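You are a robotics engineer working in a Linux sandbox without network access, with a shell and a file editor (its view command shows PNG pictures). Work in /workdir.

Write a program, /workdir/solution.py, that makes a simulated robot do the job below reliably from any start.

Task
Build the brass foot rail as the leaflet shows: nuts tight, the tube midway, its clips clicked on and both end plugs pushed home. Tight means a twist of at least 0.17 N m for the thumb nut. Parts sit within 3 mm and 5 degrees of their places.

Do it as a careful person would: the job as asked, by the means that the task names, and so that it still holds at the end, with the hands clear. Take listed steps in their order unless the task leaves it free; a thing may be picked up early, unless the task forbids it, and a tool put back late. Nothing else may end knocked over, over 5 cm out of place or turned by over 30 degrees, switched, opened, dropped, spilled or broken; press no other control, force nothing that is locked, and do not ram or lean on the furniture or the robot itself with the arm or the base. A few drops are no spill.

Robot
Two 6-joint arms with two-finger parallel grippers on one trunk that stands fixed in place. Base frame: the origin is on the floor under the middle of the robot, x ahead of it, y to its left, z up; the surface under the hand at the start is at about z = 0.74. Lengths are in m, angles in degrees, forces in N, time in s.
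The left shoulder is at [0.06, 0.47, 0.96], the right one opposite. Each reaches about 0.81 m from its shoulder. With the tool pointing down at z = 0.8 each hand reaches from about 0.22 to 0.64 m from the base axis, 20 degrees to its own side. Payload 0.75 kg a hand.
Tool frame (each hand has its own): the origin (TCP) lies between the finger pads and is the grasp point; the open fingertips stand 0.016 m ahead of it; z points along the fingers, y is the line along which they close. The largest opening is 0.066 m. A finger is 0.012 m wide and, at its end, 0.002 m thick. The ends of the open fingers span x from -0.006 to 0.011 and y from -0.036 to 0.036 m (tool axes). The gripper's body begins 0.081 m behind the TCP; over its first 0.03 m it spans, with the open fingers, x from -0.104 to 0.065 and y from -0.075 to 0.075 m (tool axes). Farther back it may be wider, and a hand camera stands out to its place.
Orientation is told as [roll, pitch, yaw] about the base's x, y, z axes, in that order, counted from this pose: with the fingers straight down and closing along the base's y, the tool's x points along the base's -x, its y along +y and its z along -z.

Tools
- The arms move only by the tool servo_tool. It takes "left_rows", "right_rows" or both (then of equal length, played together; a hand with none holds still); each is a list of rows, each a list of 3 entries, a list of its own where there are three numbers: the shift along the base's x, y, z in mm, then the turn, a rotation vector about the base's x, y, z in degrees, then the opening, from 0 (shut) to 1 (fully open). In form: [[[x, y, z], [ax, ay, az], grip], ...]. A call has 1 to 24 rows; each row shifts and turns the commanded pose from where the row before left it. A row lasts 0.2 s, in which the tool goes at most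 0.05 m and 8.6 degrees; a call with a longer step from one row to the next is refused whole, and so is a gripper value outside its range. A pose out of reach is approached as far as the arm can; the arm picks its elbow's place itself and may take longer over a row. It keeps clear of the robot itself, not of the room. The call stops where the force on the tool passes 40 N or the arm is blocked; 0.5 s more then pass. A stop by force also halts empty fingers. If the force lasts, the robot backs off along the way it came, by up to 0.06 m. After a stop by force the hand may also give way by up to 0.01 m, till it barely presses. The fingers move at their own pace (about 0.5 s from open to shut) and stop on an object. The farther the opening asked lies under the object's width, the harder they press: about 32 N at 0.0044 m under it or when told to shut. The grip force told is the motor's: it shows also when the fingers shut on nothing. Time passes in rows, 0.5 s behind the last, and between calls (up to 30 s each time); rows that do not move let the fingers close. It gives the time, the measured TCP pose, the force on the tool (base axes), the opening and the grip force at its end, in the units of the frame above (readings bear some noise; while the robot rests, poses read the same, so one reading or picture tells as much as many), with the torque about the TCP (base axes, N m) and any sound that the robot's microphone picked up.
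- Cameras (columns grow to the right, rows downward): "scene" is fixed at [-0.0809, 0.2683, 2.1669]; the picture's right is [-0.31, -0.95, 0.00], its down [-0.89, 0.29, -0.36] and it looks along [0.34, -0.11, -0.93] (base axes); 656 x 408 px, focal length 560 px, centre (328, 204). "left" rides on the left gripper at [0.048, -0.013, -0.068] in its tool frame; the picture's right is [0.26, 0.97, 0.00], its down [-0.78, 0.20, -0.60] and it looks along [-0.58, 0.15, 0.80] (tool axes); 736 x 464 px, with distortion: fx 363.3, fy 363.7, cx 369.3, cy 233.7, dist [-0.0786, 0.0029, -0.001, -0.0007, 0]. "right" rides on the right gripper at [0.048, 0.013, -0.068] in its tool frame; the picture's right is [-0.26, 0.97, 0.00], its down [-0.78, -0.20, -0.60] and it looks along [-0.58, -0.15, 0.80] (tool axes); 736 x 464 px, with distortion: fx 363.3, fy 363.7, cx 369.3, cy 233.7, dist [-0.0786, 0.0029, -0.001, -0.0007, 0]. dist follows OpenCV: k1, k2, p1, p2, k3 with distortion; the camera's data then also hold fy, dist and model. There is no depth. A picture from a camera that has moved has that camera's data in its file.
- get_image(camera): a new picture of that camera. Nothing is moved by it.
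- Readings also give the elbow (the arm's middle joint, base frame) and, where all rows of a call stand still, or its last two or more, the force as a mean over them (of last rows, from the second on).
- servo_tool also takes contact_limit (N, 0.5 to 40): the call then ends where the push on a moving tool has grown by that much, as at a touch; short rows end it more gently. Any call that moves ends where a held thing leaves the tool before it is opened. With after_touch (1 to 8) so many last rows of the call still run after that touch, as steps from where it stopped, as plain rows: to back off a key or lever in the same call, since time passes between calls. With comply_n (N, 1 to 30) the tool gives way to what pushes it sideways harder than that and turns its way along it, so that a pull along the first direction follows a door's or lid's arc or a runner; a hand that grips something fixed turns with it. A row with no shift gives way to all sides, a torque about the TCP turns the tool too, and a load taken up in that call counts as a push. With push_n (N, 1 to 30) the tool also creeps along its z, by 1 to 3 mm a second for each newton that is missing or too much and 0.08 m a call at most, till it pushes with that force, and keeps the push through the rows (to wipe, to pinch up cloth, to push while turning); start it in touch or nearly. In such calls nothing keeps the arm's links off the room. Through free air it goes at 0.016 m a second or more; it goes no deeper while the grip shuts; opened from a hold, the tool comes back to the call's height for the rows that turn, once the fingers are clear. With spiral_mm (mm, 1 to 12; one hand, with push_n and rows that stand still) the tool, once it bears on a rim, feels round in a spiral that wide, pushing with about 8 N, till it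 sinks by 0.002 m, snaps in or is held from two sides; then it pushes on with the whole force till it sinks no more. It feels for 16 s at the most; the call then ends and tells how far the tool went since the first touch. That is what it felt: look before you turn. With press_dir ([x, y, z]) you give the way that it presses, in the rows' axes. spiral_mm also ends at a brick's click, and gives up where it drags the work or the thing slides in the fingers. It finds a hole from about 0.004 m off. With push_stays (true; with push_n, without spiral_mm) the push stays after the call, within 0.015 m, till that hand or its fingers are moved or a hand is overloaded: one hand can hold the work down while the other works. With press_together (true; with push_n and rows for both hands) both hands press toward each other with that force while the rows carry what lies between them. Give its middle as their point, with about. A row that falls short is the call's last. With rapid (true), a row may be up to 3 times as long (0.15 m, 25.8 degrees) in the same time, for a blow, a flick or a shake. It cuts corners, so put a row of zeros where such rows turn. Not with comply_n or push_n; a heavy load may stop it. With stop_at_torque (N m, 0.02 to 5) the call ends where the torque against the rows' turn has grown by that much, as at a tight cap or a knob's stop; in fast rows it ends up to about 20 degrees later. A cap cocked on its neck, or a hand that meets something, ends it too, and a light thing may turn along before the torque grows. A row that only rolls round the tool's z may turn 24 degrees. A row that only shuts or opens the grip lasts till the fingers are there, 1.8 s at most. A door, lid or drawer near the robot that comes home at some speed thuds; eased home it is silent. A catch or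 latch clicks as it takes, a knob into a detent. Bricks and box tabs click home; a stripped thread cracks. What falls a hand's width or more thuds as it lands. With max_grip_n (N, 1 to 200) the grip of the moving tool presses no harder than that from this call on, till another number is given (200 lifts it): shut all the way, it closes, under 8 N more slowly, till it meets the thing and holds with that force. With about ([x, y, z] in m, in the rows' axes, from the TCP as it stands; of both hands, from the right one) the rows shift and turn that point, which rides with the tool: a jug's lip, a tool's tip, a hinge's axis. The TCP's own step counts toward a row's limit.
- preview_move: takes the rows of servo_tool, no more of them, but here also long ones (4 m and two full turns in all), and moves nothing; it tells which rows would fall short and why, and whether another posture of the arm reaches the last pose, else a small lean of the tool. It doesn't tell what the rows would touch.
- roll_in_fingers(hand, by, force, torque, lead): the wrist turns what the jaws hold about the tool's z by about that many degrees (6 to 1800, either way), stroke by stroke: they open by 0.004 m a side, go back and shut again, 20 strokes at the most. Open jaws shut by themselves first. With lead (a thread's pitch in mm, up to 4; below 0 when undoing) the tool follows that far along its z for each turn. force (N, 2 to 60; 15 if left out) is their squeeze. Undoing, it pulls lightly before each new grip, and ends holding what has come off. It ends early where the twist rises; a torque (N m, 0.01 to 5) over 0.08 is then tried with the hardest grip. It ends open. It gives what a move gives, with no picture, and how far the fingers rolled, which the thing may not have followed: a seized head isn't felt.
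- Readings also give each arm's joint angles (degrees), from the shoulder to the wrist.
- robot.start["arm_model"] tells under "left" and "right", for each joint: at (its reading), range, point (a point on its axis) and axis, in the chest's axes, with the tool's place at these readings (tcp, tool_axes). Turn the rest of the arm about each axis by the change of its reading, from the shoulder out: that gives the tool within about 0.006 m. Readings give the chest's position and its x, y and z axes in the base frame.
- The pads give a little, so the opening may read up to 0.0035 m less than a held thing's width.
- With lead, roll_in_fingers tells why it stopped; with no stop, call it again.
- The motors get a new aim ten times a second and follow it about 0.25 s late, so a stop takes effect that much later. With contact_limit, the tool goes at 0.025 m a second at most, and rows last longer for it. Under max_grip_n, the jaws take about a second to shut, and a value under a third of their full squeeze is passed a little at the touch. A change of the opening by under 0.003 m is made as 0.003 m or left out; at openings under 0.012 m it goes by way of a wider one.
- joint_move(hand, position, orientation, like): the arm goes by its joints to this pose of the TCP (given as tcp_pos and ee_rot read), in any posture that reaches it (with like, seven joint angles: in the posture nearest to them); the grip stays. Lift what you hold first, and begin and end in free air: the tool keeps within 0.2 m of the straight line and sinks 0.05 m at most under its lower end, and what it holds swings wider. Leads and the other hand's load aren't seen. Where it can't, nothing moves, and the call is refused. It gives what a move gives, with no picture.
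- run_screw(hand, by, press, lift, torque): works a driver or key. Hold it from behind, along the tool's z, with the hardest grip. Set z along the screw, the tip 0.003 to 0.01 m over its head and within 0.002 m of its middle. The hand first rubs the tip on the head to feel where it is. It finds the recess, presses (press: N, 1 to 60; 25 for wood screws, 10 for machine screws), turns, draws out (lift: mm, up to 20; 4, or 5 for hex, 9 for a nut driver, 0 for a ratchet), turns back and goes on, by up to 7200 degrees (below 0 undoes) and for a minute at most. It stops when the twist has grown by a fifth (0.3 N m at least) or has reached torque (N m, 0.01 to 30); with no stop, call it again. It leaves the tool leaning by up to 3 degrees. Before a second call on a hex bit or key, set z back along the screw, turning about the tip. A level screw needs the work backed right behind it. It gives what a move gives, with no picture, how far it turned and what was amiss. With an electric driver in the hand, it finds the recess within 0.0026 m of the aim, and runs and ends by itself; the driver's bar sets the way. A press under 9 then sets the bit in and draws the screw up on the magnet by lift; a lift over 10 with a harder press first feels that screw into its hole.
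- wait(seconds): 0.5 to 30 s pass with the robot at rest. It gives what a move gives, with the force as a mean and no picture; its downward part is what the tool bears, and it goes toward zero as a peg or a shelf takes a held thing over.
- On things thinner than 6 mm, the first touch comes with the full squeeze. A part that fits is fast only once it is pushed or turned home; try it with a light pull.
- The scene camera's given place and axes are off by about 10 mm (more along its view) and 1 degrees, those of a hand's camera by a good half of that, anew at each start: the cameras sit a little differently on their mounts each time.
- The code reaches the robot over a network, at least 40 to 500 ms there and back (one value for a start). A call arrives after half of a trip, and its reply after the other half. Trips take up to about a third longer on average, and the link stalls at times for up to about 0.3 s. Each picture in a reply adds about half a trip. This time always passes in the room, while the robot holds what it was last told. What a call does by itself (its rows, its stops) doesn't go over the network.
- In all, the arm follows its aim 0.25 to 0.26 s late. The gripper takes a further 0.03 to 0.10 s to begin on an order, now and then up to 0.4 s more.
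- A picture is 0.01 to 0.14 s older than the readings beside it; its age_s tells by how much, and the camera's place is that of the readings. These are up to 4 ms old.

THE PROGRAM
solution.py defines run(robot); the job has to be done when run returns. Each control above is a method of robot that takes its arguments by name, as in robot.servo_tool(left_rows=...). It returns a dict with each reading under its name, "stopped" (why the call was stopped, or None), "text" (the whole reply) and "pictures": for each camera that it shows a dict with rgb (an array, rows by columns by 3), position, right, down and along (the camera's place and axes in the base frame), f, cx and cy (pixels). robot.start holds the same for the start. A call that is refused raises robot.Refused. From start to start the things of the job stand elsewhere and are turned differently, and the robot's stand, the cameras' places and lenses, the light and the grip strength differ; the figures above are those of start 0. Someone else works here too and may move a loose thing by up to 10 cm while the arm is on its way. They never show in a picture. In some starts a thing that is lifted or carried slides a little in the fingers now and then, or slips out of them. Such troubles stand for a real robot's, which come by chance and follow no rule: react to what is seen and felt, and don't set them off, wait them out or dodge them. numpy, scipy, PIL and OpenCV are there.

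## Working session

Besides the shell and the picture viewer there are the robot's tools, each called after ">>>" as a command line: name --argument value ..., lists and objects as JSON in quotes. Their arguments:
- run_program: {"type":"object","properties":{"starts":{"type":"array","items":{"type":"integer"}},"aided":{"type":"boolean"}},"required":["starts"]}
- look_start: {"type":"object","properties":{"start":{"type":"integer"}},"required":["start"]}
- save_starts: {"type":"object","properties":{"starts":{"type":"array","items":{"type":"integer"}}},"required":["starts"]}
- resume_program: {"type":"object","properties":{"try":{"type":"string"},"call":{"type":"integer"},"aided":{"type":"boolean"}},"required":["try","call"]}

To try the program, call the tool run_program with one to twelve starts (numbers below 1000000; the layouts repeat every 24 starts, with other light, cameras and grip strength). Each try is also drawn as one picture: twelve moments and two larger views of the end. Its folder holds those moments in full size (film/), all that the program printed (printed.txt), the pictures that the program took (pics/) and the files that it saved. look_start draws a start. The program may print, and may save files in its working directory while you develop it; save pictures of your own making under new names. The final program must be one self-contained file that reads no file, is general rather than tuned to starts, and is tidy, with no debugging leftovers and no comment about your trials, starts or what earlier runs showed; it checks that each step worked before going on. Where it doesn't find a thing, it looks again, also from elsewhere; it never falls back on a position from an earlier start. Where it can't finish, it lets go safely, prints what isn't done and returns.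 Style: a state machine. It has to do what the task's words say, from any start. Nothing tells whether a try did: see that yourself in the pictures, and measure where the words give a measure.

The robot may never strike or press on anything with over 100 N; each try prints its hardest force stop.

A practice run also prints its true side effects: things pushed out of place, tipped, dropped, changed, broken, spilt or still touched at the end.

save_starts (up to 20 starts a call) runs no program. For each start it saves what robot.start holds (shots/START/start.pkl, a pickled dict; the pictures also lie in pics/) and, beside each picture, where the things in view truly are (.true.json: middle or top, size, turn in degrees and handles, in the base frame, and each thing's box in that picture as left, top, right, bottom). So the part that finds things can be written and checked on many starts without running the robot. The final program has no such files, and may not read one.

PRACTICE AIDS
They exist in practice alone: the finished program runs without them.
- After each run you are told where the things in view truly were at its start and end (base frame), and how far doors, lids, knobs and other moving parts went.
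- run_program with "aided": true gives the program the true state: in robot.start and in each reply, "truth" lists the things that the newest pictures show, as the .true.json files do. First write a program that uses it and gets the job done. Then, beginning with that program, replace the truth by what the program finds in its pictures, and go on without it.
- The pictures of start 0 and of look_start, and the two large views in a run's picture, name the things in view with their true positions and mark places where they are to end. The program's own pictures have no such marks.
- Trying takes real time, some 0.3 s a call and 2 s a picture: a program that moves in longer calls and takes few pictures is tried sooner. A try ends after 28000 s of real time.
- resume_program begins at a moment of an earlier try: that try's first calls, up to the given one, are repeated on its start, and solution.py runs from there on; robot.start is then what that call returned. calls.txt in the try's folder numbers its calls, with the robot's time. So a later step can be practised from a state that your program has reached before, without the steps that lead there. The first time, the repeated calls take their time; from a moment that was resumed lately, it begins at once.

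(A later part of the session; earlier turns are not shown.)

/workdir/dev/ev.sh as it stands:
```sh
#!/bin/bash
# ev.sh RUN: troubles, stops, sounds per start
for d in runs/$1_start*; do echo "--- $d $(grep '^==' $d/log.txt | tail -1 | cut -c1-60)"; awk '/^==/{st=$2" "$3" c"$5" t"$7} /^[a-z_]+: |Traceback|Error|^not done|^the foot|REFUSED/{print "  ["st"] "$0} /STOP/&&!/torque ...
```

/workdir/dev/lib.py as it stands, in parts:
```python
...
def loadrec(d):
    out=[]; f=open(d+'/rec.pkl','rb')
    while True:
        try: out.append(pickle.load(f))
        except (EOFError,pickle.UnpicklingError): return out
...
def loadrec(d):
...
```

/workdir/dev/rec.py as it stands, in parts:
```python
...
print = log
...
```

>>> run_program --starts '[9,10,4,13,7,11,1,0,2,3,5,19]' --aided true

```text
start 9: the program ran to its end; ended at 1433 s after 745 calls; force stops 0; side effects: none; picture: runs/033_start9/film.png
truly, at the start (base frame, m): oak block middle [0.392, 0.429, 0.749], turned 0.0 degrees; rail bracket middle [0.635, -0.364, 0.766], turned 103.0 degrees; oak block middle [0.372, 0.273, 0.749], turned -91.0 degrees; rail bracket middle [0.306, -0.294, 0.766], turned 120.0 degrees; brass tube middle [0.28, 0.02, 0.771], turned 180.0 degrees; end plug middle [0.499, -0.29, 0.762], turned -101.0 degrees; end plug middle [0.315, -0.42, 0.762], turned -88.0 degrees; thumb nut middle [0.229, 0.016, 0.746], turned -89.0 degrees; thumb nut middle [0.333, -0.052, 0.746], turned 180.0 degrees; thumb nut middle [0.386, -0.043, 0.746], turned -55.0 degrees; thumb nut middle [0.527, -0.344, 0.746], turned -105.0 degrees; saddle clip middle [0.449, 0.285, 0.757], turned -25.0 degrees; saddle clip middle [0.562, 0.336, 0.757], turned 148.0 degrees; leaflet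 middle [0.689, 0.015, 0.873], turned -94.0 degrees
truly, at the end (base frame, m): oak block middle [0.46, -0.114, 0.771], turned 89.0 degrees; rail bracket middle [0.459, 0.156, 0.807], turned 90.0 degrees; oak block middle [0.461, 0.155, 0.771], turned -90.0 degrees; rail bracket middle [0.46, -0.116, 0.807], turned 90.0 degrees; brass tube middle [0.459, 0.019, 0.832], turned 179.0 degrees; end plug middle [0.46, -0.198, 0.832], turned -180.0 degrees; end plug middle [0.459, 0.236, 0.832], turned 0.0 degrees; thumb nut middle [0.46, 0.205, 0.792], turned 12.0 degrees; thumb nut middle [0.46, -0.165, 0.792], turned -140.0 degrees; thumb nut middle [0.46, 0.105, 0.792], turned -27.0 degrees; thumb nut middle [0.46, -0.065, 0.792], turned -19.0 degrees; saddle clip middle [0.459, 0.156, 0.84], turned 90.0 degrees; saddle clip middle [0.46, -0.116, 0.84], turned -90.0 degrees

start 10: the program ran to its end; ended at 1956 s after 1255 calls; force stops 0; side effects: none; picture: runs/033_start10/film.png
truly, at the start (base frame, m): oak block middle [0.407, 0.362, 0.749], turned 87.0 degrees; rail bracket middle [0.644, -0.363, 0.766], turned 140.0 degrees; oak block middle [0.503, 0.306, 0.749], turned -96.0 degrees; rail bracket middle [0.392, -0.36, 0.766], turned -115.0 degrees; brass tube middle [0.43, -0.03, 0.771], turned 180.0 degrees; end plug middle [0.683, -0.202, 0.762], turned -1.0 degrees; end plug middle [0.63, -0.519, 0.762], turned 93.0 degrees; thumb nut middle [0.568, 0.215, 0.746], turned -159.0 degrees; thumb nut middle [0.496, -0.199, 0.746], turned -153.0 degrees; thumb nut middle [0.503, 0.2, 0.746], turned -27.0 degrees; thumb nut middle [0.51, -0.086, 0.746], turned -22.0 degrees; saddle clip middle [0.699, 0.307, 0.757],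 turned -172.0 degrees; saddle clip middle [0.699, 0.473, 0.757], turned 130.0 degrees
truly, at the end (base frame, m): oak block middle [0.61, -0.165, 0.771], turned 90.0 degrees; rail bracket middle [0.61, -0.165, 0.807], turned 89.0 degrees; oak block middle [0.61, 0.106, 0.771], turned -91.0 degrees; rail bracket middle [0.61, 0.106, 0.807], turned -91.0 degrees; brass tube middle [0.43, -0.029, 0.771], turned 0.0 degrees; end plug middle [0.484, -0.387, 0.762], turned -136.0 degrees; end plug middle [0.63, -0.519, 0.762], turned 93.0 degrees; thumb nut middle [0.61, 0.055, 0.792], turned -83.0 degrees; thumb nut middle [0.61, -0.115, 0.792], turned 69.0 degrees; thumb nut middle [0.542, 0.059, 0.75], turned 89.0 degrees; thumb nut middle [0.61, -0.215, 0.792], turned -54.0 degrees; saddle clip middle [0.699, 0.307, 0.757], turned -172.0 degrees; saddle clip middle [0.699, 0.473, 0.757], turned 130.0 degrees; leaflet middle [0.832, -0.111, 0.873], turned -91.0 degrees

start 4: the program ran to its end; ended at 708 s after 373 calls; force stops 0; side effects: none; picture: runs/033_start4/film.png
truly, at the start (base frame, m): oak block middle [0.348, 0.383, 0.749], turned -83.0 degrees; rail bracket middle [0.326, -0.321, 0.766], turned -80.0 degrees; oak block middle [0.502, 0.324, 0.749], turned 85.0 degrees; rail bracket middle [0.459, -0.265, 0.766], turned -75.0 degrees; brass tube middle [0.38, 0.02, 0.771], turned -180.0 degrees; end plug middle [0.488, -0.123, 0.762], turned -152.0 degrees; end plug middle [0.617, -0.481, 0.762], turned -42.0 degrees; thumb nut middle [0.638, -0.052, 0.746], turned -129.0 degrees; thumb nut middle [0.657, -0.136, 0.746], turned 158.0 degrees; thumb nut middle [0.329, 0.141, 0.746], turned -108.0 degrees; thumb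 nut middle [0.32, -0.108, 0.746], turned 112.0 degrees; saddle clip middle [0.441, 0.042, 0.757], turned -22.0 degrees; saddle clip middle [0.554, 0.454, 0.757], turned 147.0 degrees
truly, at the end (base frame, m): oak block middle [0.559, 0.156, 0.771], turned 90.0 degrees; rail bracket middle [0.559, 0.156, 0.807], turned 90.0 degrees; oak block middle [0.559, -0.116, 0.771], turned 90.0 degrees; rail bracket middle [0.559, -0.114, 0.807], turned -90.0 degrees; brass tube middle [0.38, 0.02, 0.771], turned -180.0 degrees; end plug middle [0.488, -0.123, 0.762], turned -152.0 degrees; end plug middle [0.617, -0.481, 0.762], turned -42.0 degrees; thumb nut middle [0.667, -0.165, 0.746], turned -120.0 degrees; thumb nut middle [0.56, -0.065, 0.798], turned 26.0 degrees; thumb nut middle [0.329, 0.141, 0.746], turned -108.0 degrees; thumb nut middle [0.56, -0.165, 0.792], turned 129.0 degrees; saddle clip middle [0.441, 0.042, 0.757], turned -22.0 degrees; saddle clip middle [0.554, 0.454, 0.757], turned 147.0 degrees

start 13: the program ran to its end; ended at 1727 s after 1001 calls; force stops 0; side effects: none; picture: runs/033_start13/film.png
truly, at the start (base frame, m): oak block middle [0.394, 0.399, 0.749], turned -105.0 degrees; rail bracket middle [0.287, -0.16, 0.766], turned 75.0 degrees; oak block middle [0.607, 0.463, 0.749], turned -96.0 degrees; rail bracket middle [0.404, -0.24, 0.766], turned -111.0 degrees; brass tube middle [0.38, 0.07, 0.771], turned 180.0 degrees; end plug middle [0.67, -0.22, 0.762], turned -180.0 degrees; end plug middle [0.525, -0.303, 0.762], turned -93.0 degrees; thumb nut middle [0.314, 0.055, 0.746], turned 94.0 degrees; thumb nut middle [0.447, -0.054, 0.746], turned -41.0 degrees; thumb nut middle [0.642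, -0.147, 0.746], turned -23.0 degrees; thumb nut middle [0.434, 0.153, 0.746], turned -124.0 degrees; saddle clip middle [0.313, 0.314, 0.757], turned 153.0 degrees; saddle clip middle [0.475, 0.553, 0.757], turned 4.0 degrees; leaflet middle [0.772, 0.154, 0.873], turned -96.0 degrees
truly, at the end (base frame, m): oak block middle [0.559, 0.206, 0.771], turned 90.0 degrees; rail bracket middle [0.559, -0.066, 0.807], turned -90.0 degrees; oak block middle [0.559, -0.066, 0.771], turned 90.0 degrees; rail bracket middle [0.559, 0.206, 0.807], turned 90.0 degrees; brass tube middle [0.559, 0.069, 0.832], turned 179.0 degrees; end plug middle [0.559, 0.286, 0.832], turned 180.0 degrees; end plug middle [0.559, -0.147, 0.832], turned 0.0 degrees; thumb nut middle [0.56, -0.115, 0.792], turned 62.0 degrees; thumb nut middle [0.56, -0.015, 0.792], turned -19.0 degrees; thumb nut middle [0.56, 0.255, 0.792], turned -179.0 degrees; thumb nut middle [0.56, 0.155, 0.792], turned -52.0 degrees; saddle clip middle [0.559, 0.206, 0.84], turned -90.0 degrees; saddle clip middle [0.559, -0.066, 0.84], turned -90.0 degrees

start 7: the program ran to its end; ended at 2604 s after 1416 calls; force stops 0; side effects: none; picture: runs/033_start7/film.png
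truly, at the start (base frame, m): oak block middle [0.344, 0.322, 0.749], turned 17.0 degrees; rail bracket middle [0.358, -0.424, 0.766], turned -93.0 degrees; oak block middle [0.497, 0.287, 0.749], turned -73.0 degrees; rail bracket middle [0.482, -0.407, 0.766], turned -71.0 degrees; brass tube middle [0.38, -0.08, 0.771], turned 180.0 degrees; end plug middle [0.639, -0.433, 0.762], turned -84.0 degrees; end plug middle [0.566, -0.543, 0.762], turned -17.0 degrees; thumb nut middle [0.441, -0.274, 0.746], turned 74.0 degrees; thumb nut middle [0.437, -0.03, 0.746], turned -112.0 degrees; thumb nut middle [0.584, -0.376, 0.746], turned -65.0 degrees; thumb nut middle [0.317, -0.307, 0.746], turned -101.0 degrees; saddle clip middle [0.693, 0.229, 0.757], turned -139.0 degrees; saddle clip middle [0.73, 0.344, 0.757], turned 14.0 degrees
truly, at the end (base frame, m): oak block middle [0.559, -0.215, 0.771], turned -90.0 degrees; rail bracket middle [0.559, 0.055, 0.807], turned 90.0 degrees; oak block middle [0.56, 0.055, 0.771], turned -91.0 degrees; rail bracket middle [0.559, -0.216, 0.807], turned -90.0 degrees; brass tube middle [0.559, -0.079, 0.832], turned -98.0 degrees; end plug middle [0.559, 0.139, 0.832], turned 0.0 degrees; end plug middle [0.559, -0.295, 0.832], turned 0.0 degrees; thumb nut middle [0.56, -0.165, 0.792], turned 87.0 degrees; thumb nut middle [0.56, 0.105, 0.792], turned -71.0 degrees; thumb nut middle [0.56, 0.005, 0.792], turned -51.0 degrees; thumb nut middle [0.56, -0.265, 0.792], turned -82.0 degrees; saddle clip middle [0.559, 0.055, 0.84], turned -90.0 degrees; saddle clip middle [0.559, -0.216, 0.84], turned -90.0 degrees

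start 11: the program ran to its end; ended at 1821 s after 910 calls; force stops 0; side effects: none; picture: runs/033_start11/film.png
truly, at the start (base frame, m): oak block middle [0.383, 0.501, 0.749], turned -93.0 degrees; rail bracket middle [0.341, -0.193, 0.766], turned -91.0 degrees; oak block middle [0.641, 0.528, 0.749], turned -153.0 degrees; rail bracket middle [0.444, -0.299, 0.766], turned -91.0 degrees; brass tube middle [0.33, 0.12, 0.771], turned -180.0 degrees; end plug middle [0.642, -0.101, 0.762], turned -43.0 degrees; end plug middle [0.538, -0.199, 0.762], turned 5.0 degrees; thumb nut middle [0.28, 0.248, 0.746], turned 128.0 degrees; thumb nut middle [0.438, 0.186, 0.746], turned 58.0 degrees; thumb nut middle [0.379, 0.116, 0.746], turned -93.0 degrees; thumb nut middle [0.604, 0.087, 0.746], turned -15.0 degrees; saddle clip middle [0.488, 0.371, 0.757], turned 110.0 degrees; saddle clip middle [0.412, 0.35, 0.757], turned 140.0 degrees; leaflet middle [0.755, 0.162, 0.873], turned -89.0 degrees
truly, at the end (base frame, m): oak block middle [0.51, -0.014, 0.771], turned -90.0 degrees; rail bracket middle [0.509, 0.256, 0.807], turned -90.0 degrees; oak block middle [0.51, 0.254, 0.771], turned -90.0 degrees; rail bracket middle [0.51, -0.015, 0.807], turned 90.0 degrees; brass tube middle [0.509, 0.121, 0.832], turned 8.0 degrees; end plug middle [0.509, 0.337, 0.832], turned 180.0 degrees; end plug middle [0.51, -0.096, 0.832], turned -180.0 degrees; thumb nut middle [0.51, 0.205, 0.792], turned -148.0 degrees; thumb nut middle [0.51, 0.035, 0.792], turned -47.0 degrees; thumb nut middle [0.51, -0.065, 0.792], turned 57.0 degrees; thumb nut middle [0.51, 0.305, 0.792], turned -80.0 degrees; saddle clip middle [0.509, 0.256,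 0.84], turned 90.0 degrees; saddle clip middle [0.51, -0.015, 0.84], turned 89.0 degrees

start 1: the program ran to its end; ended at 1808 s after 839 calls; force stops 0; side effects: none; picture: runs/033_start1/film.png
truly, at the start (base frame, m): oak block middle [0.303, 0.236, 0.749], turned -103.0 degrees; rail bracket middle [0.385, -0.436, 0.766], turned -131.0 degrees; oak block middle [0.68, 0.263, 0.749], turned 65.0 degrees; rail bracket middle [0.591, -0.26, 0.766], turned 92.0 degrees; brass tube middle [0.33, -0.13, 0.771], turned 180.0 degrees; end plug middle [0.695, -0.419, 0.762], turned -55.0 degrees; end plug middle [0.589, -0.46, 0.762], turned 131.0 degrees; thumb nut middle [0.272, -0.131, 0.746], turned 173.0 degrees; thumb nut middle [0.434, -0.025, 0.746], turned 12.0 degrees; thumb nut middle [0.385, -0.303, 0.746], turned 61.0 degrees; thumb nut middle [0.39, -0.021, 0.746], turned -111.0 degrees; saddle clip middle [0.396, 0.189, 0.757], turned -173.0 degrees; saddle clip middle [0.419, 0.272, 0.757], turned 134.0 degrees
truly, at the end (base frame, m): oak block middle [0.51, -0.266, 0.771], turned -90.0 degrees; rail bracket middle [0.509, -0.266, 0.807], turned -90.0 degrees; oak block middle [0.509, 0.006, 0.771], turned -90.0 degrees; rail bracket middle [0.509, 0.006, 0.807], turned -90.0 degrees; brass tube middle [0.509, -0.13, 0.832], turned 154.0 degrees; end plug middle [0.509, -0.347, 0.832], turned -180.0 degrees; end plug middle [0.509, 0.088, 0.832], turned 1.0 degrees; thumb nut middle [0.51, 0.055, 0.792], turned 151.0 degrees; thumb nut middle [0.51, -0.045, 0.792], turned 39.0 degrees; thumb nut middle [0.51, -0.315, 0.792], turned 120.0 degrees; thumb nut middle [0.51, -0.215, 0.792], turned -84.0 degrees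; saddle clip middle [0.509, 0.006, 0.84], turned -90.0 degrees; saddle clip middle [0.509, -0.266, 0.84], turned -90.0 degrees

start 0: the program ran to its end; ended at 1596 s after 933 calls; force stops 0; side effects: none; picture: runs/033_start0/film.png
truly, at the start (base frame, m): oak block middle [0.361, 0.494, 0.749], turned -170.0 degrees; rail bracket middle [0.354, -0.321, 0.766], turned 84.0 degrees; oak block middle [0.481, 0.334, 0.749], turned -6.0 degrees; rail bracket middle [0.634, -0.275, 0.766], turned -19.0 degrees; brass tube middle [0.33, 0.07, 0.771], turned 180.0 degrees; end plug middle [0.494, -0.229, 0.762], turned 51.0 degrees; end plug middle [0.545, -0.39, 0.762], turned -135.0 degrees; thumb nut middle [0.263, 0.152, 0.746], turned 33.0 degrees; thumb nut middle [0.62, -0.119, 0.746], turned 6.0 degrees; thumb nut middle [0.414, -0.075, 0.746], turned 20.0 degrees; thumb nut middle [0.434, 0.203, 0.746], turned -53.0 degrees; saddle clip middle [0.638, 0.413, 0.757], turned -98.0 degrees; saddle clip middle [0.549, 0.537, 0.757], turned 62.0 degrees
truly, at the end (base frame, m): oak block middle [0.51, -0.064, 0.771], turned -90.0 degrees; rail bracket middle [0.51, -0.065, 0.807], turned -90.0 degrees; oak block middle [0.51, 0.205, 0.771], turned -90.0 degrees; rail bracket middle [0.509, 0.206, 0.807], turned 90.0 degrees; brass tube middle [0.509, 0.07, 0.832], turned 176.0 degrees; end plug middle [0.51, -0.147, 0.832], turned -180.0 degrees; end plug middle [0.509, 0.286, 0.832], turned 0.0 degrees; thumb nut middle [0.51, -0.015, 0.792], turned 116.0 degrees; thumb nut middle [0.51, 0.255, 0.792], turned 30.0 degrees; thumb nut middle [0.51, -0.115, 0.792], turned -6.0 degrees; thumb nut middle [0.51, 0.155, 0.792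], turned -143.0 degrees; saddle clip middle [0.509, 0.206, 0.84], turned -90.0 degrees; saddle clip middle [0.51, -0.065, 0.84], turned -90.0 degrees

start 2: the program ran to its end; ended at 1538 s after 896 calls; force stops 0; side effects: none; picture: runs/033_start2/film.png
truly, at the start (base frame, m): oak block middle [0.326, 0.455, 0.749], turned 113.0 degrees; rail bracket middle [0.449, -0.229, 0.766], turned 75.0 degrees; oak block middle [0.502, 0.378, 0.749], turned 70.0 degrees; rail bracket middle [0.328, -0.254, 0.766], turned 72.0 degrees; brass tube middle [0.33, 0.07, 0.771], turned 180.0 degrees; end plug middle [0.581, -0.042, 0.762], turned -64.0 degrees; end plug middle [0.449, -0.358, 0.762], turned -28.0 degrees; thumb nut middle [0.266, 0.194, 0.746], turned -82.0 degrees; thumb nut middle [0.275, -0.018, 0.746], turned 13.0 degrees; thumb nut middle [0.576, 0.133, 0.746], turned 53.0 degrees; thumb nut middle [0.387, 0.011, 0.746], turned 61.0 degrees; saddle clip middle [0.427, 0.212, 0.757], turned 56.0 degrees; saddle clip middle [0.671, 0.495, 0.757], turned -96.0 degrees; leaflet middle [0.779, 0.119, 0.873], turned -97.0 degrees
truly, at the end (base frame, m): oak block middle [0.509, -0.064, 0.771], turned -90.0 degrees; rail bracket middle [0.51, -0.065, 0.807], turned 90.0 degrees; oak block middle [0.51, 0.205, 0.771], turned -90.0 degrees; rail bracket middle [0.509, 0.206, 0.807], turned -90.0 degrees; brass tube middle [0.509, 0.071, 0.832], turned 178.0 degrees; end plug middle [0.509, 0.288, 0.832], turned 0.0 degrees; end plug middle [0.51, -0.146, 0.832], turned 0.0 degrees; thumb nut middle [0.51, -0.015, 0.792], turned 31.0 degrees; thumb nut middle [0.51, 0.155, 0.792], turned -46.0 degrees; thumb nut middle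 [0.51, 0.255, 0.792], turned -112.0 degrees; thumb nut middle [0.51, -0.115, 0.792], turned 105.0 degrees; saddle clip middle [0.509, 0.206, 0.84], turned 90.0 degrees; saddle clip middle [0.51, -0.065, 0.84], turned 89.0 degrees

start 3: the program ran to its end; ended at 773 s after 424 calls; force stops 4, the hardest at 48 N; side effects: rail bracket0 is still touched; picture: runs/033_start3/film.png
truly, at the start (base frame, m): oak block middle [0.442, 0.43, 0.749], turned -114.0 degrees; rail bracket middle [0.307, -0.296, 0.766], turned -90.0 degrees; oak block middle [0.68, 0.492, 0.749], turned -120.0 degrees; rail bracket middle [0.583, -0.428, 0.766], turned 47.0 degrees; brass tube middle [0.33, 0.07, 0.771], turned 180.0 degrees; end plug middle [0.51, -0.24, 0.762], turned 165.0 degrees; end plug middle [0.429, -0.392, 0.762], turned -13.0 degrees; thumb nut middle [0.271, 0.227, 0.746], turned 142.0 degrees; thumb nut middle [0.407, 0.037, 0.746], turned 9.0 degrees; thumb nut middle [0.589, 0.149, 0.746], turned -11.0 degrees; thumb nut middle [0.271, 0.058, 0.746], turned -158.0 degrees; saddle clip middle [0.424, 0.273, 0.757], turned -112.0 degrees; saddle clip middle [0.545, 0.501, 0.757], turned 32.0 degrees
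truly, at the end (base frame, m): oak block middle [0.509, -0.064, 0.771], turned -90.0 degrees; rail bracket middle [0.503, 0.206, 0.813], turned 90.0 degrees; oak block middle [0.51, 0.205, 0.771], turned -90.0 degrees; rail bracket middle [0.509, -0.066, 0.807], turned 90.0 degrees; brass tube middle [0.33, 0.07, 0.771], turned 180.0 degrees; end plug middle [0.51, -0.24, 0.762], turned 165.0 degrees; end plug middle [0.429, -0.392, 0.762], turned -13.0 degrees; thumb nut middle [0.272, 0.226, 0.746], turned 144.0 degrees; thumb nut middle [0.51, -0.015, 0.792], turned 37.0 degrees; thumb nut middle [0.612, 0.146, 0.746], turned 10.0 degrees; thumb nut middle [0.51, -0.115, 0.792], turned -114.0 degrees; saddle clip middle [0.424, 0.273, 0.757], turned -112.0 degrees; saddle clip middle [0.545, 0.501, 0.757], turned 32.0 degrees; leaflet middle [0.744, 0.139, 0.873], turned -92.0 degrees

start 5: the program ran to its end; ended at 1469 s after 821 calls; force stops 0; side effects: none; picture: runs/033_start5/film.png
truly, at the start (base frame, m): oak block middle [0.313, 0.477, 0.749], turned -124.0 degrees; rail bracket middle [0.492, -0.405, 0.766], turned -30.0 degrees; oak block middle [0.471, 0.505, 0.749], turned -6.0 degrees; rail bracket middle [0.375, -0.257, 0.766], turned 172.0 degrees; brass tube middle [0.33, 0.07, 0.771], turned 180.0 degrees; end plug middle [0.596, -0.159, 0.762], turned -148.0 degrees; end plug middle [0.377, -0.427, 0.762], turned -115.0 degrees; thumb nut middle [0.356, 0.375, 0.746], turned -14.0 degrees; thumb nut middle [0.4, 0.11, 0.746], turned 100.0 degrees; thumb nut middle [0.444, -0.033, 0.746], turned 59.0 degrees; thumb nut middle [0.382, -0.02, 0.746], turned -1.0 degrees; saddle clip middle [0.6, 0.246,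 0.757], turned -40.0 degrees; saddle clip middle [0.653, 0.341, 0.757], turned -77.0 degrees
truly, at the end (base frame, m): oak block middle [0.51, -0.064, 0.771], turned -90.0 degrees; rail bracket middle [0.509, -0.066, 0.807], turned -90.0 degrees; oak block middle [0.51, 0.205, 0.771], turned -90.0 degrees; rail bracket middle [0.509, 0.206, 0.807], turned 90.0 degrees; brass tube middle [0.509, 0.07, 0.832], turned 153.0 degrees; end plug middle [0.509, 0.287, 0.832], turned 180.0 degrees; end plug middle [0.509, -0.147, 0.832], turned 180.0 degrees; thumb nut middle [0.51, 0.155, 0.792], turned -73.0 degrees; thumb nut middle [0.51, -0.015, 0.792], turned 126.0 degrees; thumb nut middle [0.51, 0.255, 0.792], turned -19.0 degrees; thumb nut middle [0.51, -0.115, 0.792], turned -120.0 degrees; saddle clip middle [0.509, 0.206, 0.84], turned -90.0 degrees; saddle clip middle [0.509, -0.066, 0.84], turned 90.0 degrees

start 19: the program ran to its end; ended at 934 s after 603 calls; force stops 0; side effects: rail block0 on the floor; picture: runs/033_start19/film.png
truly, at the start (base frame, m): oak block middle [0.389, 0.366, 0.749], turned -95.0 degrees; rail bracket middle [0.414, -0.427, 0.766], turned 90.0 degrees; oak block middle [0.623, 0.303, 0.749], turned -104.0 degrees; rail bracket middle [0.529, -0.366, 0.766], turned -7.0 degrees; brass tube middle [0.43, -0.03, 0.771], turned -180.0 degrees; end plug middle [0.755, -0.223, 0.762], turned 75.0 degrees; end plug middle [0.589, -0.441, 0.762], turned -164.0 degrees; thumb nut middle [0.534, 0.075, 0.746], turned -150.0 degrees; thumb nut middle [0.53, 0.137, 0.746], turned -153.0 degrees; thumb nut middle [0.378, 0.131, 0.746], turned 5.0 degrees; thumb nut middle [0.663, -0.278, 0.746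], turned -46.0 degrees; saddle clip middle [0.534, 0.202, 0.757], turned -52.0 degrees; saddle clip middle [0.501, 0.399, 0.757], turned 41.0 degrees
truly, at the end (base frame, m): rail bracket middle [0.414, -0.427, 0.766], turned 90.0 degrees; oak block middle [0.61, -0.165, 0.771], turned -90.0 degrees; rail bracket middle [0.529, -0.366, 0.766], turned -7.0 degrees; brass tube middle [0.43, -0.03, 0.771], turned -180.0 degrees; end plug middle [0.485, -0.478, 0.762], turned 166.0 degrees; end plug middle [0.589, -0.441, 0.762], turned -164.0 degrees; thumb nut middle [0.534, 0.075, 0.746], turned -150.0 degrees; thumb nut middle [0.53, 0.137, 0.746], turned -153.0 degrees; thumb nut middle [0.378, 0.13, 0.746], turned 5.0 degrees; thumb nut middle [0.663, -0.278, 0.746], turned -46.0 degrees; saddle clip middle [0.534, 0.202, 0.757], turned -52.0 degrees; saddle clip middle [0.501, 0.399, 0.757], turned 41.0 degrees; leaflet middle [0.851, 0.052, 0.873], turned -78.0 degrees
```

```bash
cd /workdir; dev/ev.sh 033 16
```

```text
--- runs/033_start0 == leave plug12 call 932 clock 1592 cpu 84 n 164
  [end at ccall t] the foot rail is built
--- runs/033_start1 == leave plug12 call 838 clock 1804 cpu 112 n 164
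  [fetch bracket3 c138 t281] fetch: the bracket is not where it was
  [fetch nut7 c454 t1052] fetch: no nut can be picked up
  [fetch plug12 c708 t1559] fetch: no plug can be picked up
  [end at ccall t] the foot rail is built
--- runs/033_start10 == end at leave call 1255
  [insert nut6 c669 t1070] insert: the nut is not in its place
  [fetch nut7 c1254 t1954] fetch: no nut can be picked up
  [fetch nut7 c1255 t1956] fetch: no nut can be picked up
  [fetch nut7 c1255 t1956] fetch: no nut can be picked up
  [fetch nut7 c1255 t1956] fetch: no nut can be picked up
  [fetch nut7 c1255 t1956] fetch: no nut can be picked up
  [fetch nut7 c1255 t1956] fetch: no nut can be picked up
  [fetch nut7 c1255 t1956] fetch: no nut can be picked up
  [fetch nut7 c1255 t1956] fetch: no nut can be picked up
  [fetch nut7 c1255 t1956] fetch: no nut can be picked up
  [end at ccall t] not done: nut, tube, clip, clip, plug, plug
--- runs/033_start11 == leave plug12 call 909 clock 1816 cpu 88 n 170
  [fetch block1 c63 t112] fetch: the block is not where it was
  [end at ccall t] the foot rail is built
--- runs/033_start13 == leave plug12 call 1000 clock 1722 cpu 102 n 164
  [insert bracket2 c118 t194]   STOP stopped in row 11 (right hand): the held thing left the tool; the commanded pose is now the measured on
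  [insert bracket2 c118 t194] insert: the bracket slipped out of the fingers
  [tighten nut6 c543 t914] tighten: the fingers lost the nut
  [fetch clip9 c801 t1423] fetch: the clip is not where it was
  [end at ccall t] the foot rail is built
--- runs/033_start19 == end at leave call 603
  [fetch block0 c38 t62] fetch: the block can't be made out in the fingers
  [fetch block0 c73 t141] fetch: the block can't be made out in the fingers
  [recover block0 c86 t162] HEARD thud
  [fetch block0 c93 t176] fetch: the block is not where it was
  [fetch block1 c145 t268] fetch: no block can be picked up
  [fetch block1 c201 t348] fetch: no block can be picked up
  [fetch block1 c256 t429] fetch: no block can be picked up
  [fetch block1 c316 t517] fetch: no block can be picked up
  [fetch block1 c374 t601] fetch: no block can be picked up
  [fetch block1 c432 t685] fetch: no block can be picked up
  [fetch block1 c492 t773] fetch: no block can be picked up
  [fetch block1 c550 t856] fetch: no block can be picked up
  [fetch block1 c603 t933] fetch: no block can be picked up
  [end at ccall t] not done: block, bracket, bracket, nut, nut, nut, nut, tube, clip, clip, plug, plug
--- runs/033_start2 == leave plug12 call 895 clock 1534 cpu 105 n 164
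  [end at ccall t] the foot rail is built
--- runs/033_start3 == end at leave call 424
  [tighten nut5 c251 t448] tighten: the fingers don't go down round the nut
  [tighten nut5 c368 t674] tighten: the fingers don't go down round the nut
  [tighten nut5 c380 t695] tighten: the fingers don't go down round the nut
  [fetch nut6 c392 t716]   STOP stopped in row 1 (left hand): the force on the tool passed its limit at 48 N (the readings are from aft
  [fetch nut6 c392 t716] fetch: the arm was stopped (stopped in row 1 (left hand): the force on the tool passed its limit at 48 N (the readings are from after the stop); 
  [fetch nut6 c401 t732]   STOP stopped in row 3 (left hand): the force on the tool passed its limit at 47 N (the readings are from aft
  [fetch nut6 c401 t732] fetch: the arm was stopped (stopped in row 3 (left hand): the force on the tool passed its limit at 47 N (the readings are from after the stop); 
  [clear nut6 c408 t743] clear: the fingers missed the nut
  [recover nut6 c417 t758]   STOP stopped in row 6 (left hand): the force on the tool passed its limit at 40 N (the readings are from aft
  [recover nut6 c417 t758] recover: the arm was stopped (stopped in row 6 (left hand): the force on the tool passed its limit at 40 N (the readings are from after the sto
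  [clear nut6 c419 t762] clear: the hand has no room at the nut
  [fetch nut6 c423 t769]   STOP stopped in row 4 (left hand): the force on the tool passed its limit at 44 N (the readings are from aft
  [fetch nut6 c423 t769] fetch: the arm was stopped (stopped in row 4 (left hand): the force on the tool passed its limit at 44 N (the readings are from after the stop); 
  [end at ccall t] not done: nut, nut, nut, tube, clip, clip, plug, plug
--- runs/033_start4 == end at leave call 373
  [fetch bracket3 c140 t254] fetch: the bracket is not where it was
  [insert nut5 c273 t521] insert: the nut does not go into its place
  [recover nut5 c339 t604] recover: there is no spot for the nut
  [recover nut5 c340 t606] recover: there is no spot for the nut
  [fetch nut5 c348 t622] fetch: the nut is not where it was
  [fetch nut5 c352 t634] fetch: the nut is not where it was
  [fetch nut5 c357 t652] fetch: the nut is not where it was
  [fetch nut5 c362 t670] fetch: the nut is not where it was
  [fetch nut5 c366 t682] fetch: the nut is not where it was
  [fetch nut5 c371 t700] fetch: the nut is not where it was
  [end at ccall t] not done: nut, nut, nut, tube, clip, clip, plug, plug
--- runs/033_start5 == leave plug12 call 820 clock 1465 cpu 82 n 170
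  [end at ccall t] the foot rail is built
--- runs/033_start7 == leave plug12 call 1415 clock 2599 cpu 104 n 164
  [insert nut6 c746 t1390] insert: the nut can't be made out in the fingers
  [tighten nut6 c788 t1463] tighten: the fingers lost the nut
  [tighten nut6 c921 t1708] tighten: the fingers lost the nut
  [fetch nut7 c1015 t1871] fetch: the nut is not where it was
  [fetch nut7 c1019 t1881] fetch: the nut is not where it was
  [fetch plug12 c1327 t2447] fetch: no plug can be picked up
  [end at ccall t] the foot rail is built
--- runs/033_start9 == leave plug12 call 744 clock 1429 cpu 95 n 164
  [fetch nut6 c301 t601] fetch: the nut is not where it was
  [fetch nut6 c308 t620] fetch: the nut is not where it was
  [end at ccall t] the foot rail is built
```

```bash
cd /workdir; grep -h 'PULLED\|^press\|^push_n' runs/033_start{9,0,13}/log.txt | cut -c1-230
```

```text
PULLED right [ 0.46 -6.64 -0.03  0.02 -0.16 -0.01] [ 4.2  1.6 -4. ] (None, None) [('tube', 0.019), ('plug', -0.204), ('plug', 0.236)]
PULLED left [ 0.31  9.2  -0.22  0.01 -0.   -0.03] [-3.4 -0.9  0.1] (None, None) [('tube', 0.019), ('plug', -0.198), ('plug', 0.244)]
press 15 [array([-2.38,  0.25, -1.73]), array([-1.12,  0.76,  0.94])] [array([ -0.4, -16. ,  -1.5]), array([-7. , 17.2,  2.8])] (None, None) [35, 33] 1378.1
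press 20 [array([-2.58,  0.34, -1.74]), array([-0.92,  0.68,  1.03])] [array([ -0.8, -21. ,  -0.6]), array([-6.4, 22.6,  1.7])] (None, None) [46, 44] 1379.8
push_n 24 [array([-2.38, -0.16, -1.84]), array([-1.12,  0.16,  1.34])] [array([ 0.4, -1.2, -0.3]), array([-1.8, -0.2,  1.2])] (None, 'stopped in row 12 (right hand): the arm was blocked (hand on something outside); the commanded p
PULLED right [ 0.68 -6.62 -0.16  0.1  -0.25 -0.02] [ 3.1  2.4 -4.6] (None, None) [('tube', 0.019), ('plug', -0.204), ('plug', 0.235)]
PULLED left [ 0.44  9.49 -0.47  0.12 -0.02 -0.09] [-2.6 -1.8 -1.5] (None, None) [('tube', 0.019), ('plug', -0.198), ('plug', 0.245)]
PULLED right [ 0.55 -7.55 -1.24 -0.11 -0.13  0.06] [ 8.3  4.2 -1. ] (None, None) [('tube', 0.07), ('plug', -0.154), ('plug', 0.286)]
PULLED left [ 0.64  9.17 -0.75  0.02  0.01  0.49] [-3.9 -1.7  3.7] (None, None) [('tube', 0.07), ('plug', -0.147), ('plug', 0.295)]
press 15 [array([-1.34,  0.56,  0.41]), array([-2.24, -0.44,  0.5 ])] [array([ -5.9, -16.5,   0.9]), array([ 3.7, 15.4,  0.4])] (None, None) [43, 41] 1543.1
push_n 24 [array([-1.75, -0.1 ,  0.1 ]), array([-2.32, -0.01,  0.48])] [array([-6.2, -2.6,  2.1]), array([ 0.8,  0.7, -0.4])] (None, 'stopped in row 9 (left hand): the arm was blocked (hand on something outside); the commanded pos
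PULLED right [ 0.5  -8.14 -1.4  -0.07 -0.19 -0.06] [ 7.6  2.7 -1. ] (None, None) [('tube', 0.07), ('plug', -0.155), ('plug', 0.286)]
PULLED left [ 0.84  8.28 -0.58  0.03  0.29  0.45] [-7.  -2.7  3.4] (None, None) [('tube', 0.07), ('plug', -0.147), ('plug', 0.294)]
PULLED right [ 0.55 -6.4   0.08 -0.09 -0.1   0.14] [ 8.5  3.7 -7.5] (None, None) [('tube', 0.069), ('plug', 0.286), ('plug', -0.153)]
PULLED left [ 0.61  9.15 -0.52 -0.1   0.2   0.17] [-11.6  -2.4   6.5] (None, None) [('tube', 0.069), ('plug', 0.295), ('plug', -0.147)]
```

```bash
cd /workdir; grep -h 'PULLED' runs/033_start*/log.txt | awk '{print $2,$3,$4,$5,$6}' | tr '\n' ';' | cut -c1-1500; echo; awk '/^== find_parts/{p=1} p' runs/033_start19/log.txt | cut -c1-170 | head -70
```

```text
right [ 0.55 -7.55 -1.24;left [ 0.64 9.17 -0.75;right [ 0.5 -8.14 -1.4;left [ 0.84 8.28 -0.58;right [ -0.18 -10.09 -1.87;left [0.33 6.45 0.23 0.08;right [ 0.56 -9.02 -0.99;left [ 1.11 8.57 -1.65;right [ 0.1 -7.55 -1.1;left [ 0.31 9.32 -0.66;right [ 0.22 -6.14 -0.43;left [ 1.14 8.58 -0.75;right [ 0.55 -6.4 0.08;left [ 0.61 9.15 -0.52;right [ 0.09 -7.72 -0.78;left [ 0.36 8.9 -0.62;right [ 0.53 -7.53 -0.37;left [ 0.23 9.83 -0.76;right [ 0.68 -9.65 0.43;left [ 0.34 8.97 -0.74;right [ 0.55 -7.45 -0.25;left [ 1.1 10.01 -0.94;right [-0.14 -7.43 -0.02 0.1;left [-0.17 8.34 -0.62 0.08;right [ 0.46 -6.64 -0.03;left [ 0.31 9.2 -0.22;right [ 0.68 -6.62 -0.16;left [ 0.44 9.49 -0.47;

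== find_parts  call 21 clock 27 cpu 10 n 164
== clear  call 21 clock 27 cpu 10 n 164
clearing Leg plug [ 0.76 -0.23  0.74] right 6.6
  approach plug right 0.62 [ 0.1  -0.2  -0.02 -0.   -0.    0.  ]
  at [-0.41 -0.59  1.33  0.09 -0.13 -0.14]
  width 0.0365 [-0.07 -0.49  1.5   0.08  0.   -0.25]
  hold [('plug', 0.59)] [ 0.56 -0.17 -0.77  0.19 -0.48  0.08] width 0.0365
  hold [('plug', 0.64)] [-0.19 -0.21  0.    0.09 -0.    0.29] width 0.0365
  put down [-3.36 -0.29 -0.42 -0.16  0.58  0.01]
== clear  call 38 clock 62 cpu 15 n 164
== fetch block0 call 38 clock 62 cpu 17 n 164
leg block [0.39 0.37 0.74] left 0 50 5.7 [0.35 0.   0.74]
  new nut 0.68 0.15 [313.34 362.95 740.  ] up
  approach block left 0.37 [17.59 -2.77  0.01  0.   -0.   -2.74]
  at [ 0.21  0.34  0.27  0.01 -0.07  0.27]
  width 0.0496 [-0.09  0.12 -0.04  0.02  0.03  0.27]
  hold [('block', 0.27)] [ 0.08  0.1  -0.53  0.1   0.17  0.12] width 0.0496
  hold [('block', 0.28)] [ 4.38  0.02 -0.01 -0.03  0.01 -0.01] width 0.0496
fetch: the block can't be made out in the fingers
== recover block0 call 51 clock 94 cpu 28 n 164
  hold [('block', 0.26)] [-1.45 -0.07  0.06  0.14  0.04  0.06] width 0.0496
  hold [('block', 0.26)] [-0.96 -0.01  0.01  0.01  0.06 -0.  ] width 0.0496
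  put down [-1.33 -0.63  0.41 -0.11  0.25 -0.12]
== find_parts block0 call 58 clock 108 cpu 28 n 164
== clear block0 call 58 clock 108 cpu 28 n 164
== fetch block0 call 58 clock 108 cpu 31 n 164
leg block [0.54 0.48 0.74] left -12 50 5.7 [0.35 0.   0.74]
  approach block left 0.35 [ 0.15 -0.35  0.01  0.    0.   -0.17]
  at [ 0.66  0.94  0.98 -0.1   0.07  0.33]
  width 0.0496 [ 1.05  0.65  1.5  -0.11 -0.02  0.43]
  hold [('block', 0.31)] [-0.04  0.08 -0.45  0.    0.05 -0.14] width 0.0496
  hold [('block', 0.26)] [-0.13  0.05  0.01 -0.11  0.03  0.04] width 0.0496
  hold [('block', 0.26)] [ 0.03  0.07  0.09 -0.46  0.07  0.08] width 0.0496
  put down [-0.4  -0.28  0.95  0.02 -0.24 -0.15]
== fetch block0 call 73 clock 141 cpu 39 n 164
leg block [ 0.35 -0.    0.74] right 24 50 3.1 None
  new nut 0.6 0.11 [291.52  11.2  740.  ] up
  approach block right 0.32 [-0.45 -0.    0.04  0.    0.    0.56]
  at [-0.19  0.96  1.83  0.19  0.01 -0.04]
  width 0.0499 [-0.02  1.06  2.15 -0.01 -0.37  0.1 ]
  hold [('block', 0.26)] [ 0.16 -0.06 -0.29 -0.77  3.72  0.98] width 0.0499
  hold [('block', 0.26)] [ 0.14 -0.    0.06 -0.02  0.05  0.02] width 0.0499
fetch: the block can't be made out in the fingers
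== recover block0 call 86 clock 162 cpu 40 n 164
  hold [('block', 0.3)] [ 1.59 -0.04  0.72  0.31 -0.45  0.04] width 0.0499
  hold [('block', 0.3)] [1.64 0.01 0.66 0.05 0.11 0.07] width 0.0499
  put down [-0.96 -0.82 -0.36 -0.29  0.17 -0.37]
HEARD thud
== find_parts block0 call 93 clock 176 cpu 41 n 164
== clear block0 call 93 clock 176 cpu 41 n 164
== fetch block0 call 93 clock 176 cpu 43 n 164
leg block [ 0.35 -0.33  0.74] right 33 50 2.6 None
  new nut 0.71 0.17 [ 299.62 -274.51  740.  ] up
  approach block right 0.0 [0. 0. 0. 0. 0. 0.]
fetch: the block is not where it was
== recover block0 call 95 clock 179 cpu 44 n 164
== find_parts block0 call 95 clock 179 cpu 44 n 164
search ['block']
search ['block']
search ['block']
  new nut 0.77 0.25 [ 216.74 -296.06  740.  ] up
search ['block']
  new clip 0.77 0.31 [ 287.2  -250.24  740.  ] up
  new block 0.86 0.5 [ 280.51 -456.32  765.47] [0. 1. 0.]
  new plug 0.62 0.16 [ 284.54 -235.48  740.  ] up
== clear block0 call 103 clock 195 cpu 45 n 164
== fetch block0 call 103 clock 195 cpu 47 n 164
leg block [0.63 0.3  0.74] left -12 50 8.2 [0.35 0.03 0.74]
  gone block [ 0.28 -0.46  0.77] 0.0 0.0
  new nut 0.76 0.22 [ 264.66 -194.48  740.  ] up
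```

```bash
cd /workdir; cat dev/pic.py; cat dev/replay.py | head -60
```

```text
# pic.py rundir call [call...]: pictures taken at or just before those calls
exec(open('/workdir/dev/lib.py').read())
d=sys.argv[1]; R=[e for e in loadrec(d) if e[0]!='note']; ims=[]; sc=float([a for a in sys.argv if a[0]=='x'][0][1:]) if any(a[0]=='x' for a in sys.argv) else .7
import re
m=re.search(r'call (\d+)',open(d+'/log.txt').read()); off=int(m.group(1))
for c in [int(a) for a in sys.argv[2:] if a[0]!='x']:
    k=max(i for i,e in enumerate(R) if i+off<=c and e[0]=='get_image'); cam,p=list(R[k][2]['pictures'].items())[0]
    im=cv2.resize(cv2.rotate(cv2.imread(p['file']),cv2.ROTATE_180),(int(736*sc),int(464*sc)),interpolation=cv2.INTER_AREA); cv2.putText(im,f'{k+off} {cam}',(5,15),0,.5,(0,0,255)); ims.append(im)
grid(ims,min(len(ims),int(1600/736/sc)))
# replay.py RUNDIR [exp.py ...]: runs the current src + experiment on the recorded replies; MEAS list gets (call, picture, outlines, found)
import sys,os,glob,pickle
os.makedirs('/tmp/rp',exist_ok=True)
exec(open('/workdir/dev/lib.py').read())
def log(*a):
    if VERB: print(*a)
VERB=True
class End(Exception): pass
class Replay:
    class Refused(Exception): pass
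    def __init__(s,d):
        s.R=[e for e in loadrec(d) if e[0]!='note']; s.n=0; s.i=0; s.truth=None; s.start=s.fix(s.R[0][2])
    def fix(s,r):
        r=dict(r); s.truth=r.get('truth',s.truth)
        if 'pictures' in r: r['pictures']={c:withrgb(p) if p['file'] else p for c,p in r['pictures'].items()}
        return r
    def __getattr__(s,n):
        def f(**a):
            s.n+=1; s.i+=1
            if s.i>=len(s.R) or s.R[s.i][0]!=n: raise End(f'{s.i} {n}')
            if 'refused' in s.R[s.i][2]: raise s.Refused(s.R[s.i][2]['refused'])
            return s.fix(s.R[s.i][2])
        return f
    def note(s,**a): pass
MEAS=[]
def replay(d,files,hook=None,state=None):
    g=globals()
    exec(open('/workdir/dev/aided.py').read(),g)
    if state:
        import zlib,base64; g['STATE']=base64.b85encode(zlib.compress(open(state,'rb').read()))
    for f in files: exec(compile(open(f).read(),f,'exec'),g)
    g['save_state']=lambda rig,name:None
    rb=Replay(os.path.abspath(d)); old=Rig.measure
    def measure(self,picture,bodies,*a,**k):
        if hook: hook(self,rb,picture,bodies,'before')
        f=old(self,picture,bodies,*a,**k)
        if hook: hook(self,rb,picture,bodies,f)
        return f
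    Rig.measure=measure
    try: run(rb)
    except (End,Trouble) as e: print('end',repr(e))
    Rig.measure=old
```

```bash
cd /workdir; python3 dev/pic.py runs/033_start19 41 50 76 85 89 95 x.7; python3 - <<'E'
exec(open('/workdir/dev/lib.py').read())
R=[e for e in loadrec('runs/033_start19') if e[0]!='note']
for i,e in enumerate(R[:97]):
    t=e[2].get('truth')
    if e[0]=='get_image' and i>37: print(i,[(x['centre'],x['yaw'],x.get('tilt')) for x in t if 'block' in x['name']])
E
```

```text
41 [([0.415, 0.419, 0.749], -98.0, 0), ([0.623, 0.303, 0.749], -104.0, 0)]
51 [([0.415, 0.419, 0.796], -98.0, 0), ([0.623, 0.303, 0.749], -104.0, 0)]
54 [([0.487, 0.479, 0.782], -1.0, 1), ([0.623, 0.303, 0.749], -104.0, 0)]
60 [([0.481, 0.48, 0.749], 0.0, 0), ([0.623, 0.303, 0.749], -104.0, 0)]
67 [([0.482, 0.479, 0.796], 0.0, 1), ([0.623, 0.303, 0.749], -104.0, 0)]
69 [([0.35, 0.055, 0.779], -90.0, 0), ([0.623, 0.303, 0.749], -104.0, 0)]
76 [([0.35, 0.054, 0.756], -90.0, 5), ([0.623, 0.303, 0.749], -104.0, 0)]
86 [([0.35, 0.053, 0.802], -91.0, 5), ([0.623, 0.303, 0.749], -104.0, 0)]
89 [([0.306, -0.354, 0.781], 30.0, 2), ([0.623, 0.303, 0.749], -104.0, 0)]
95 [([1.051, -0.435, 0.009], -130.0, 180), ([0.623, 0.303, 0.749], -104.0, 0)]
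```

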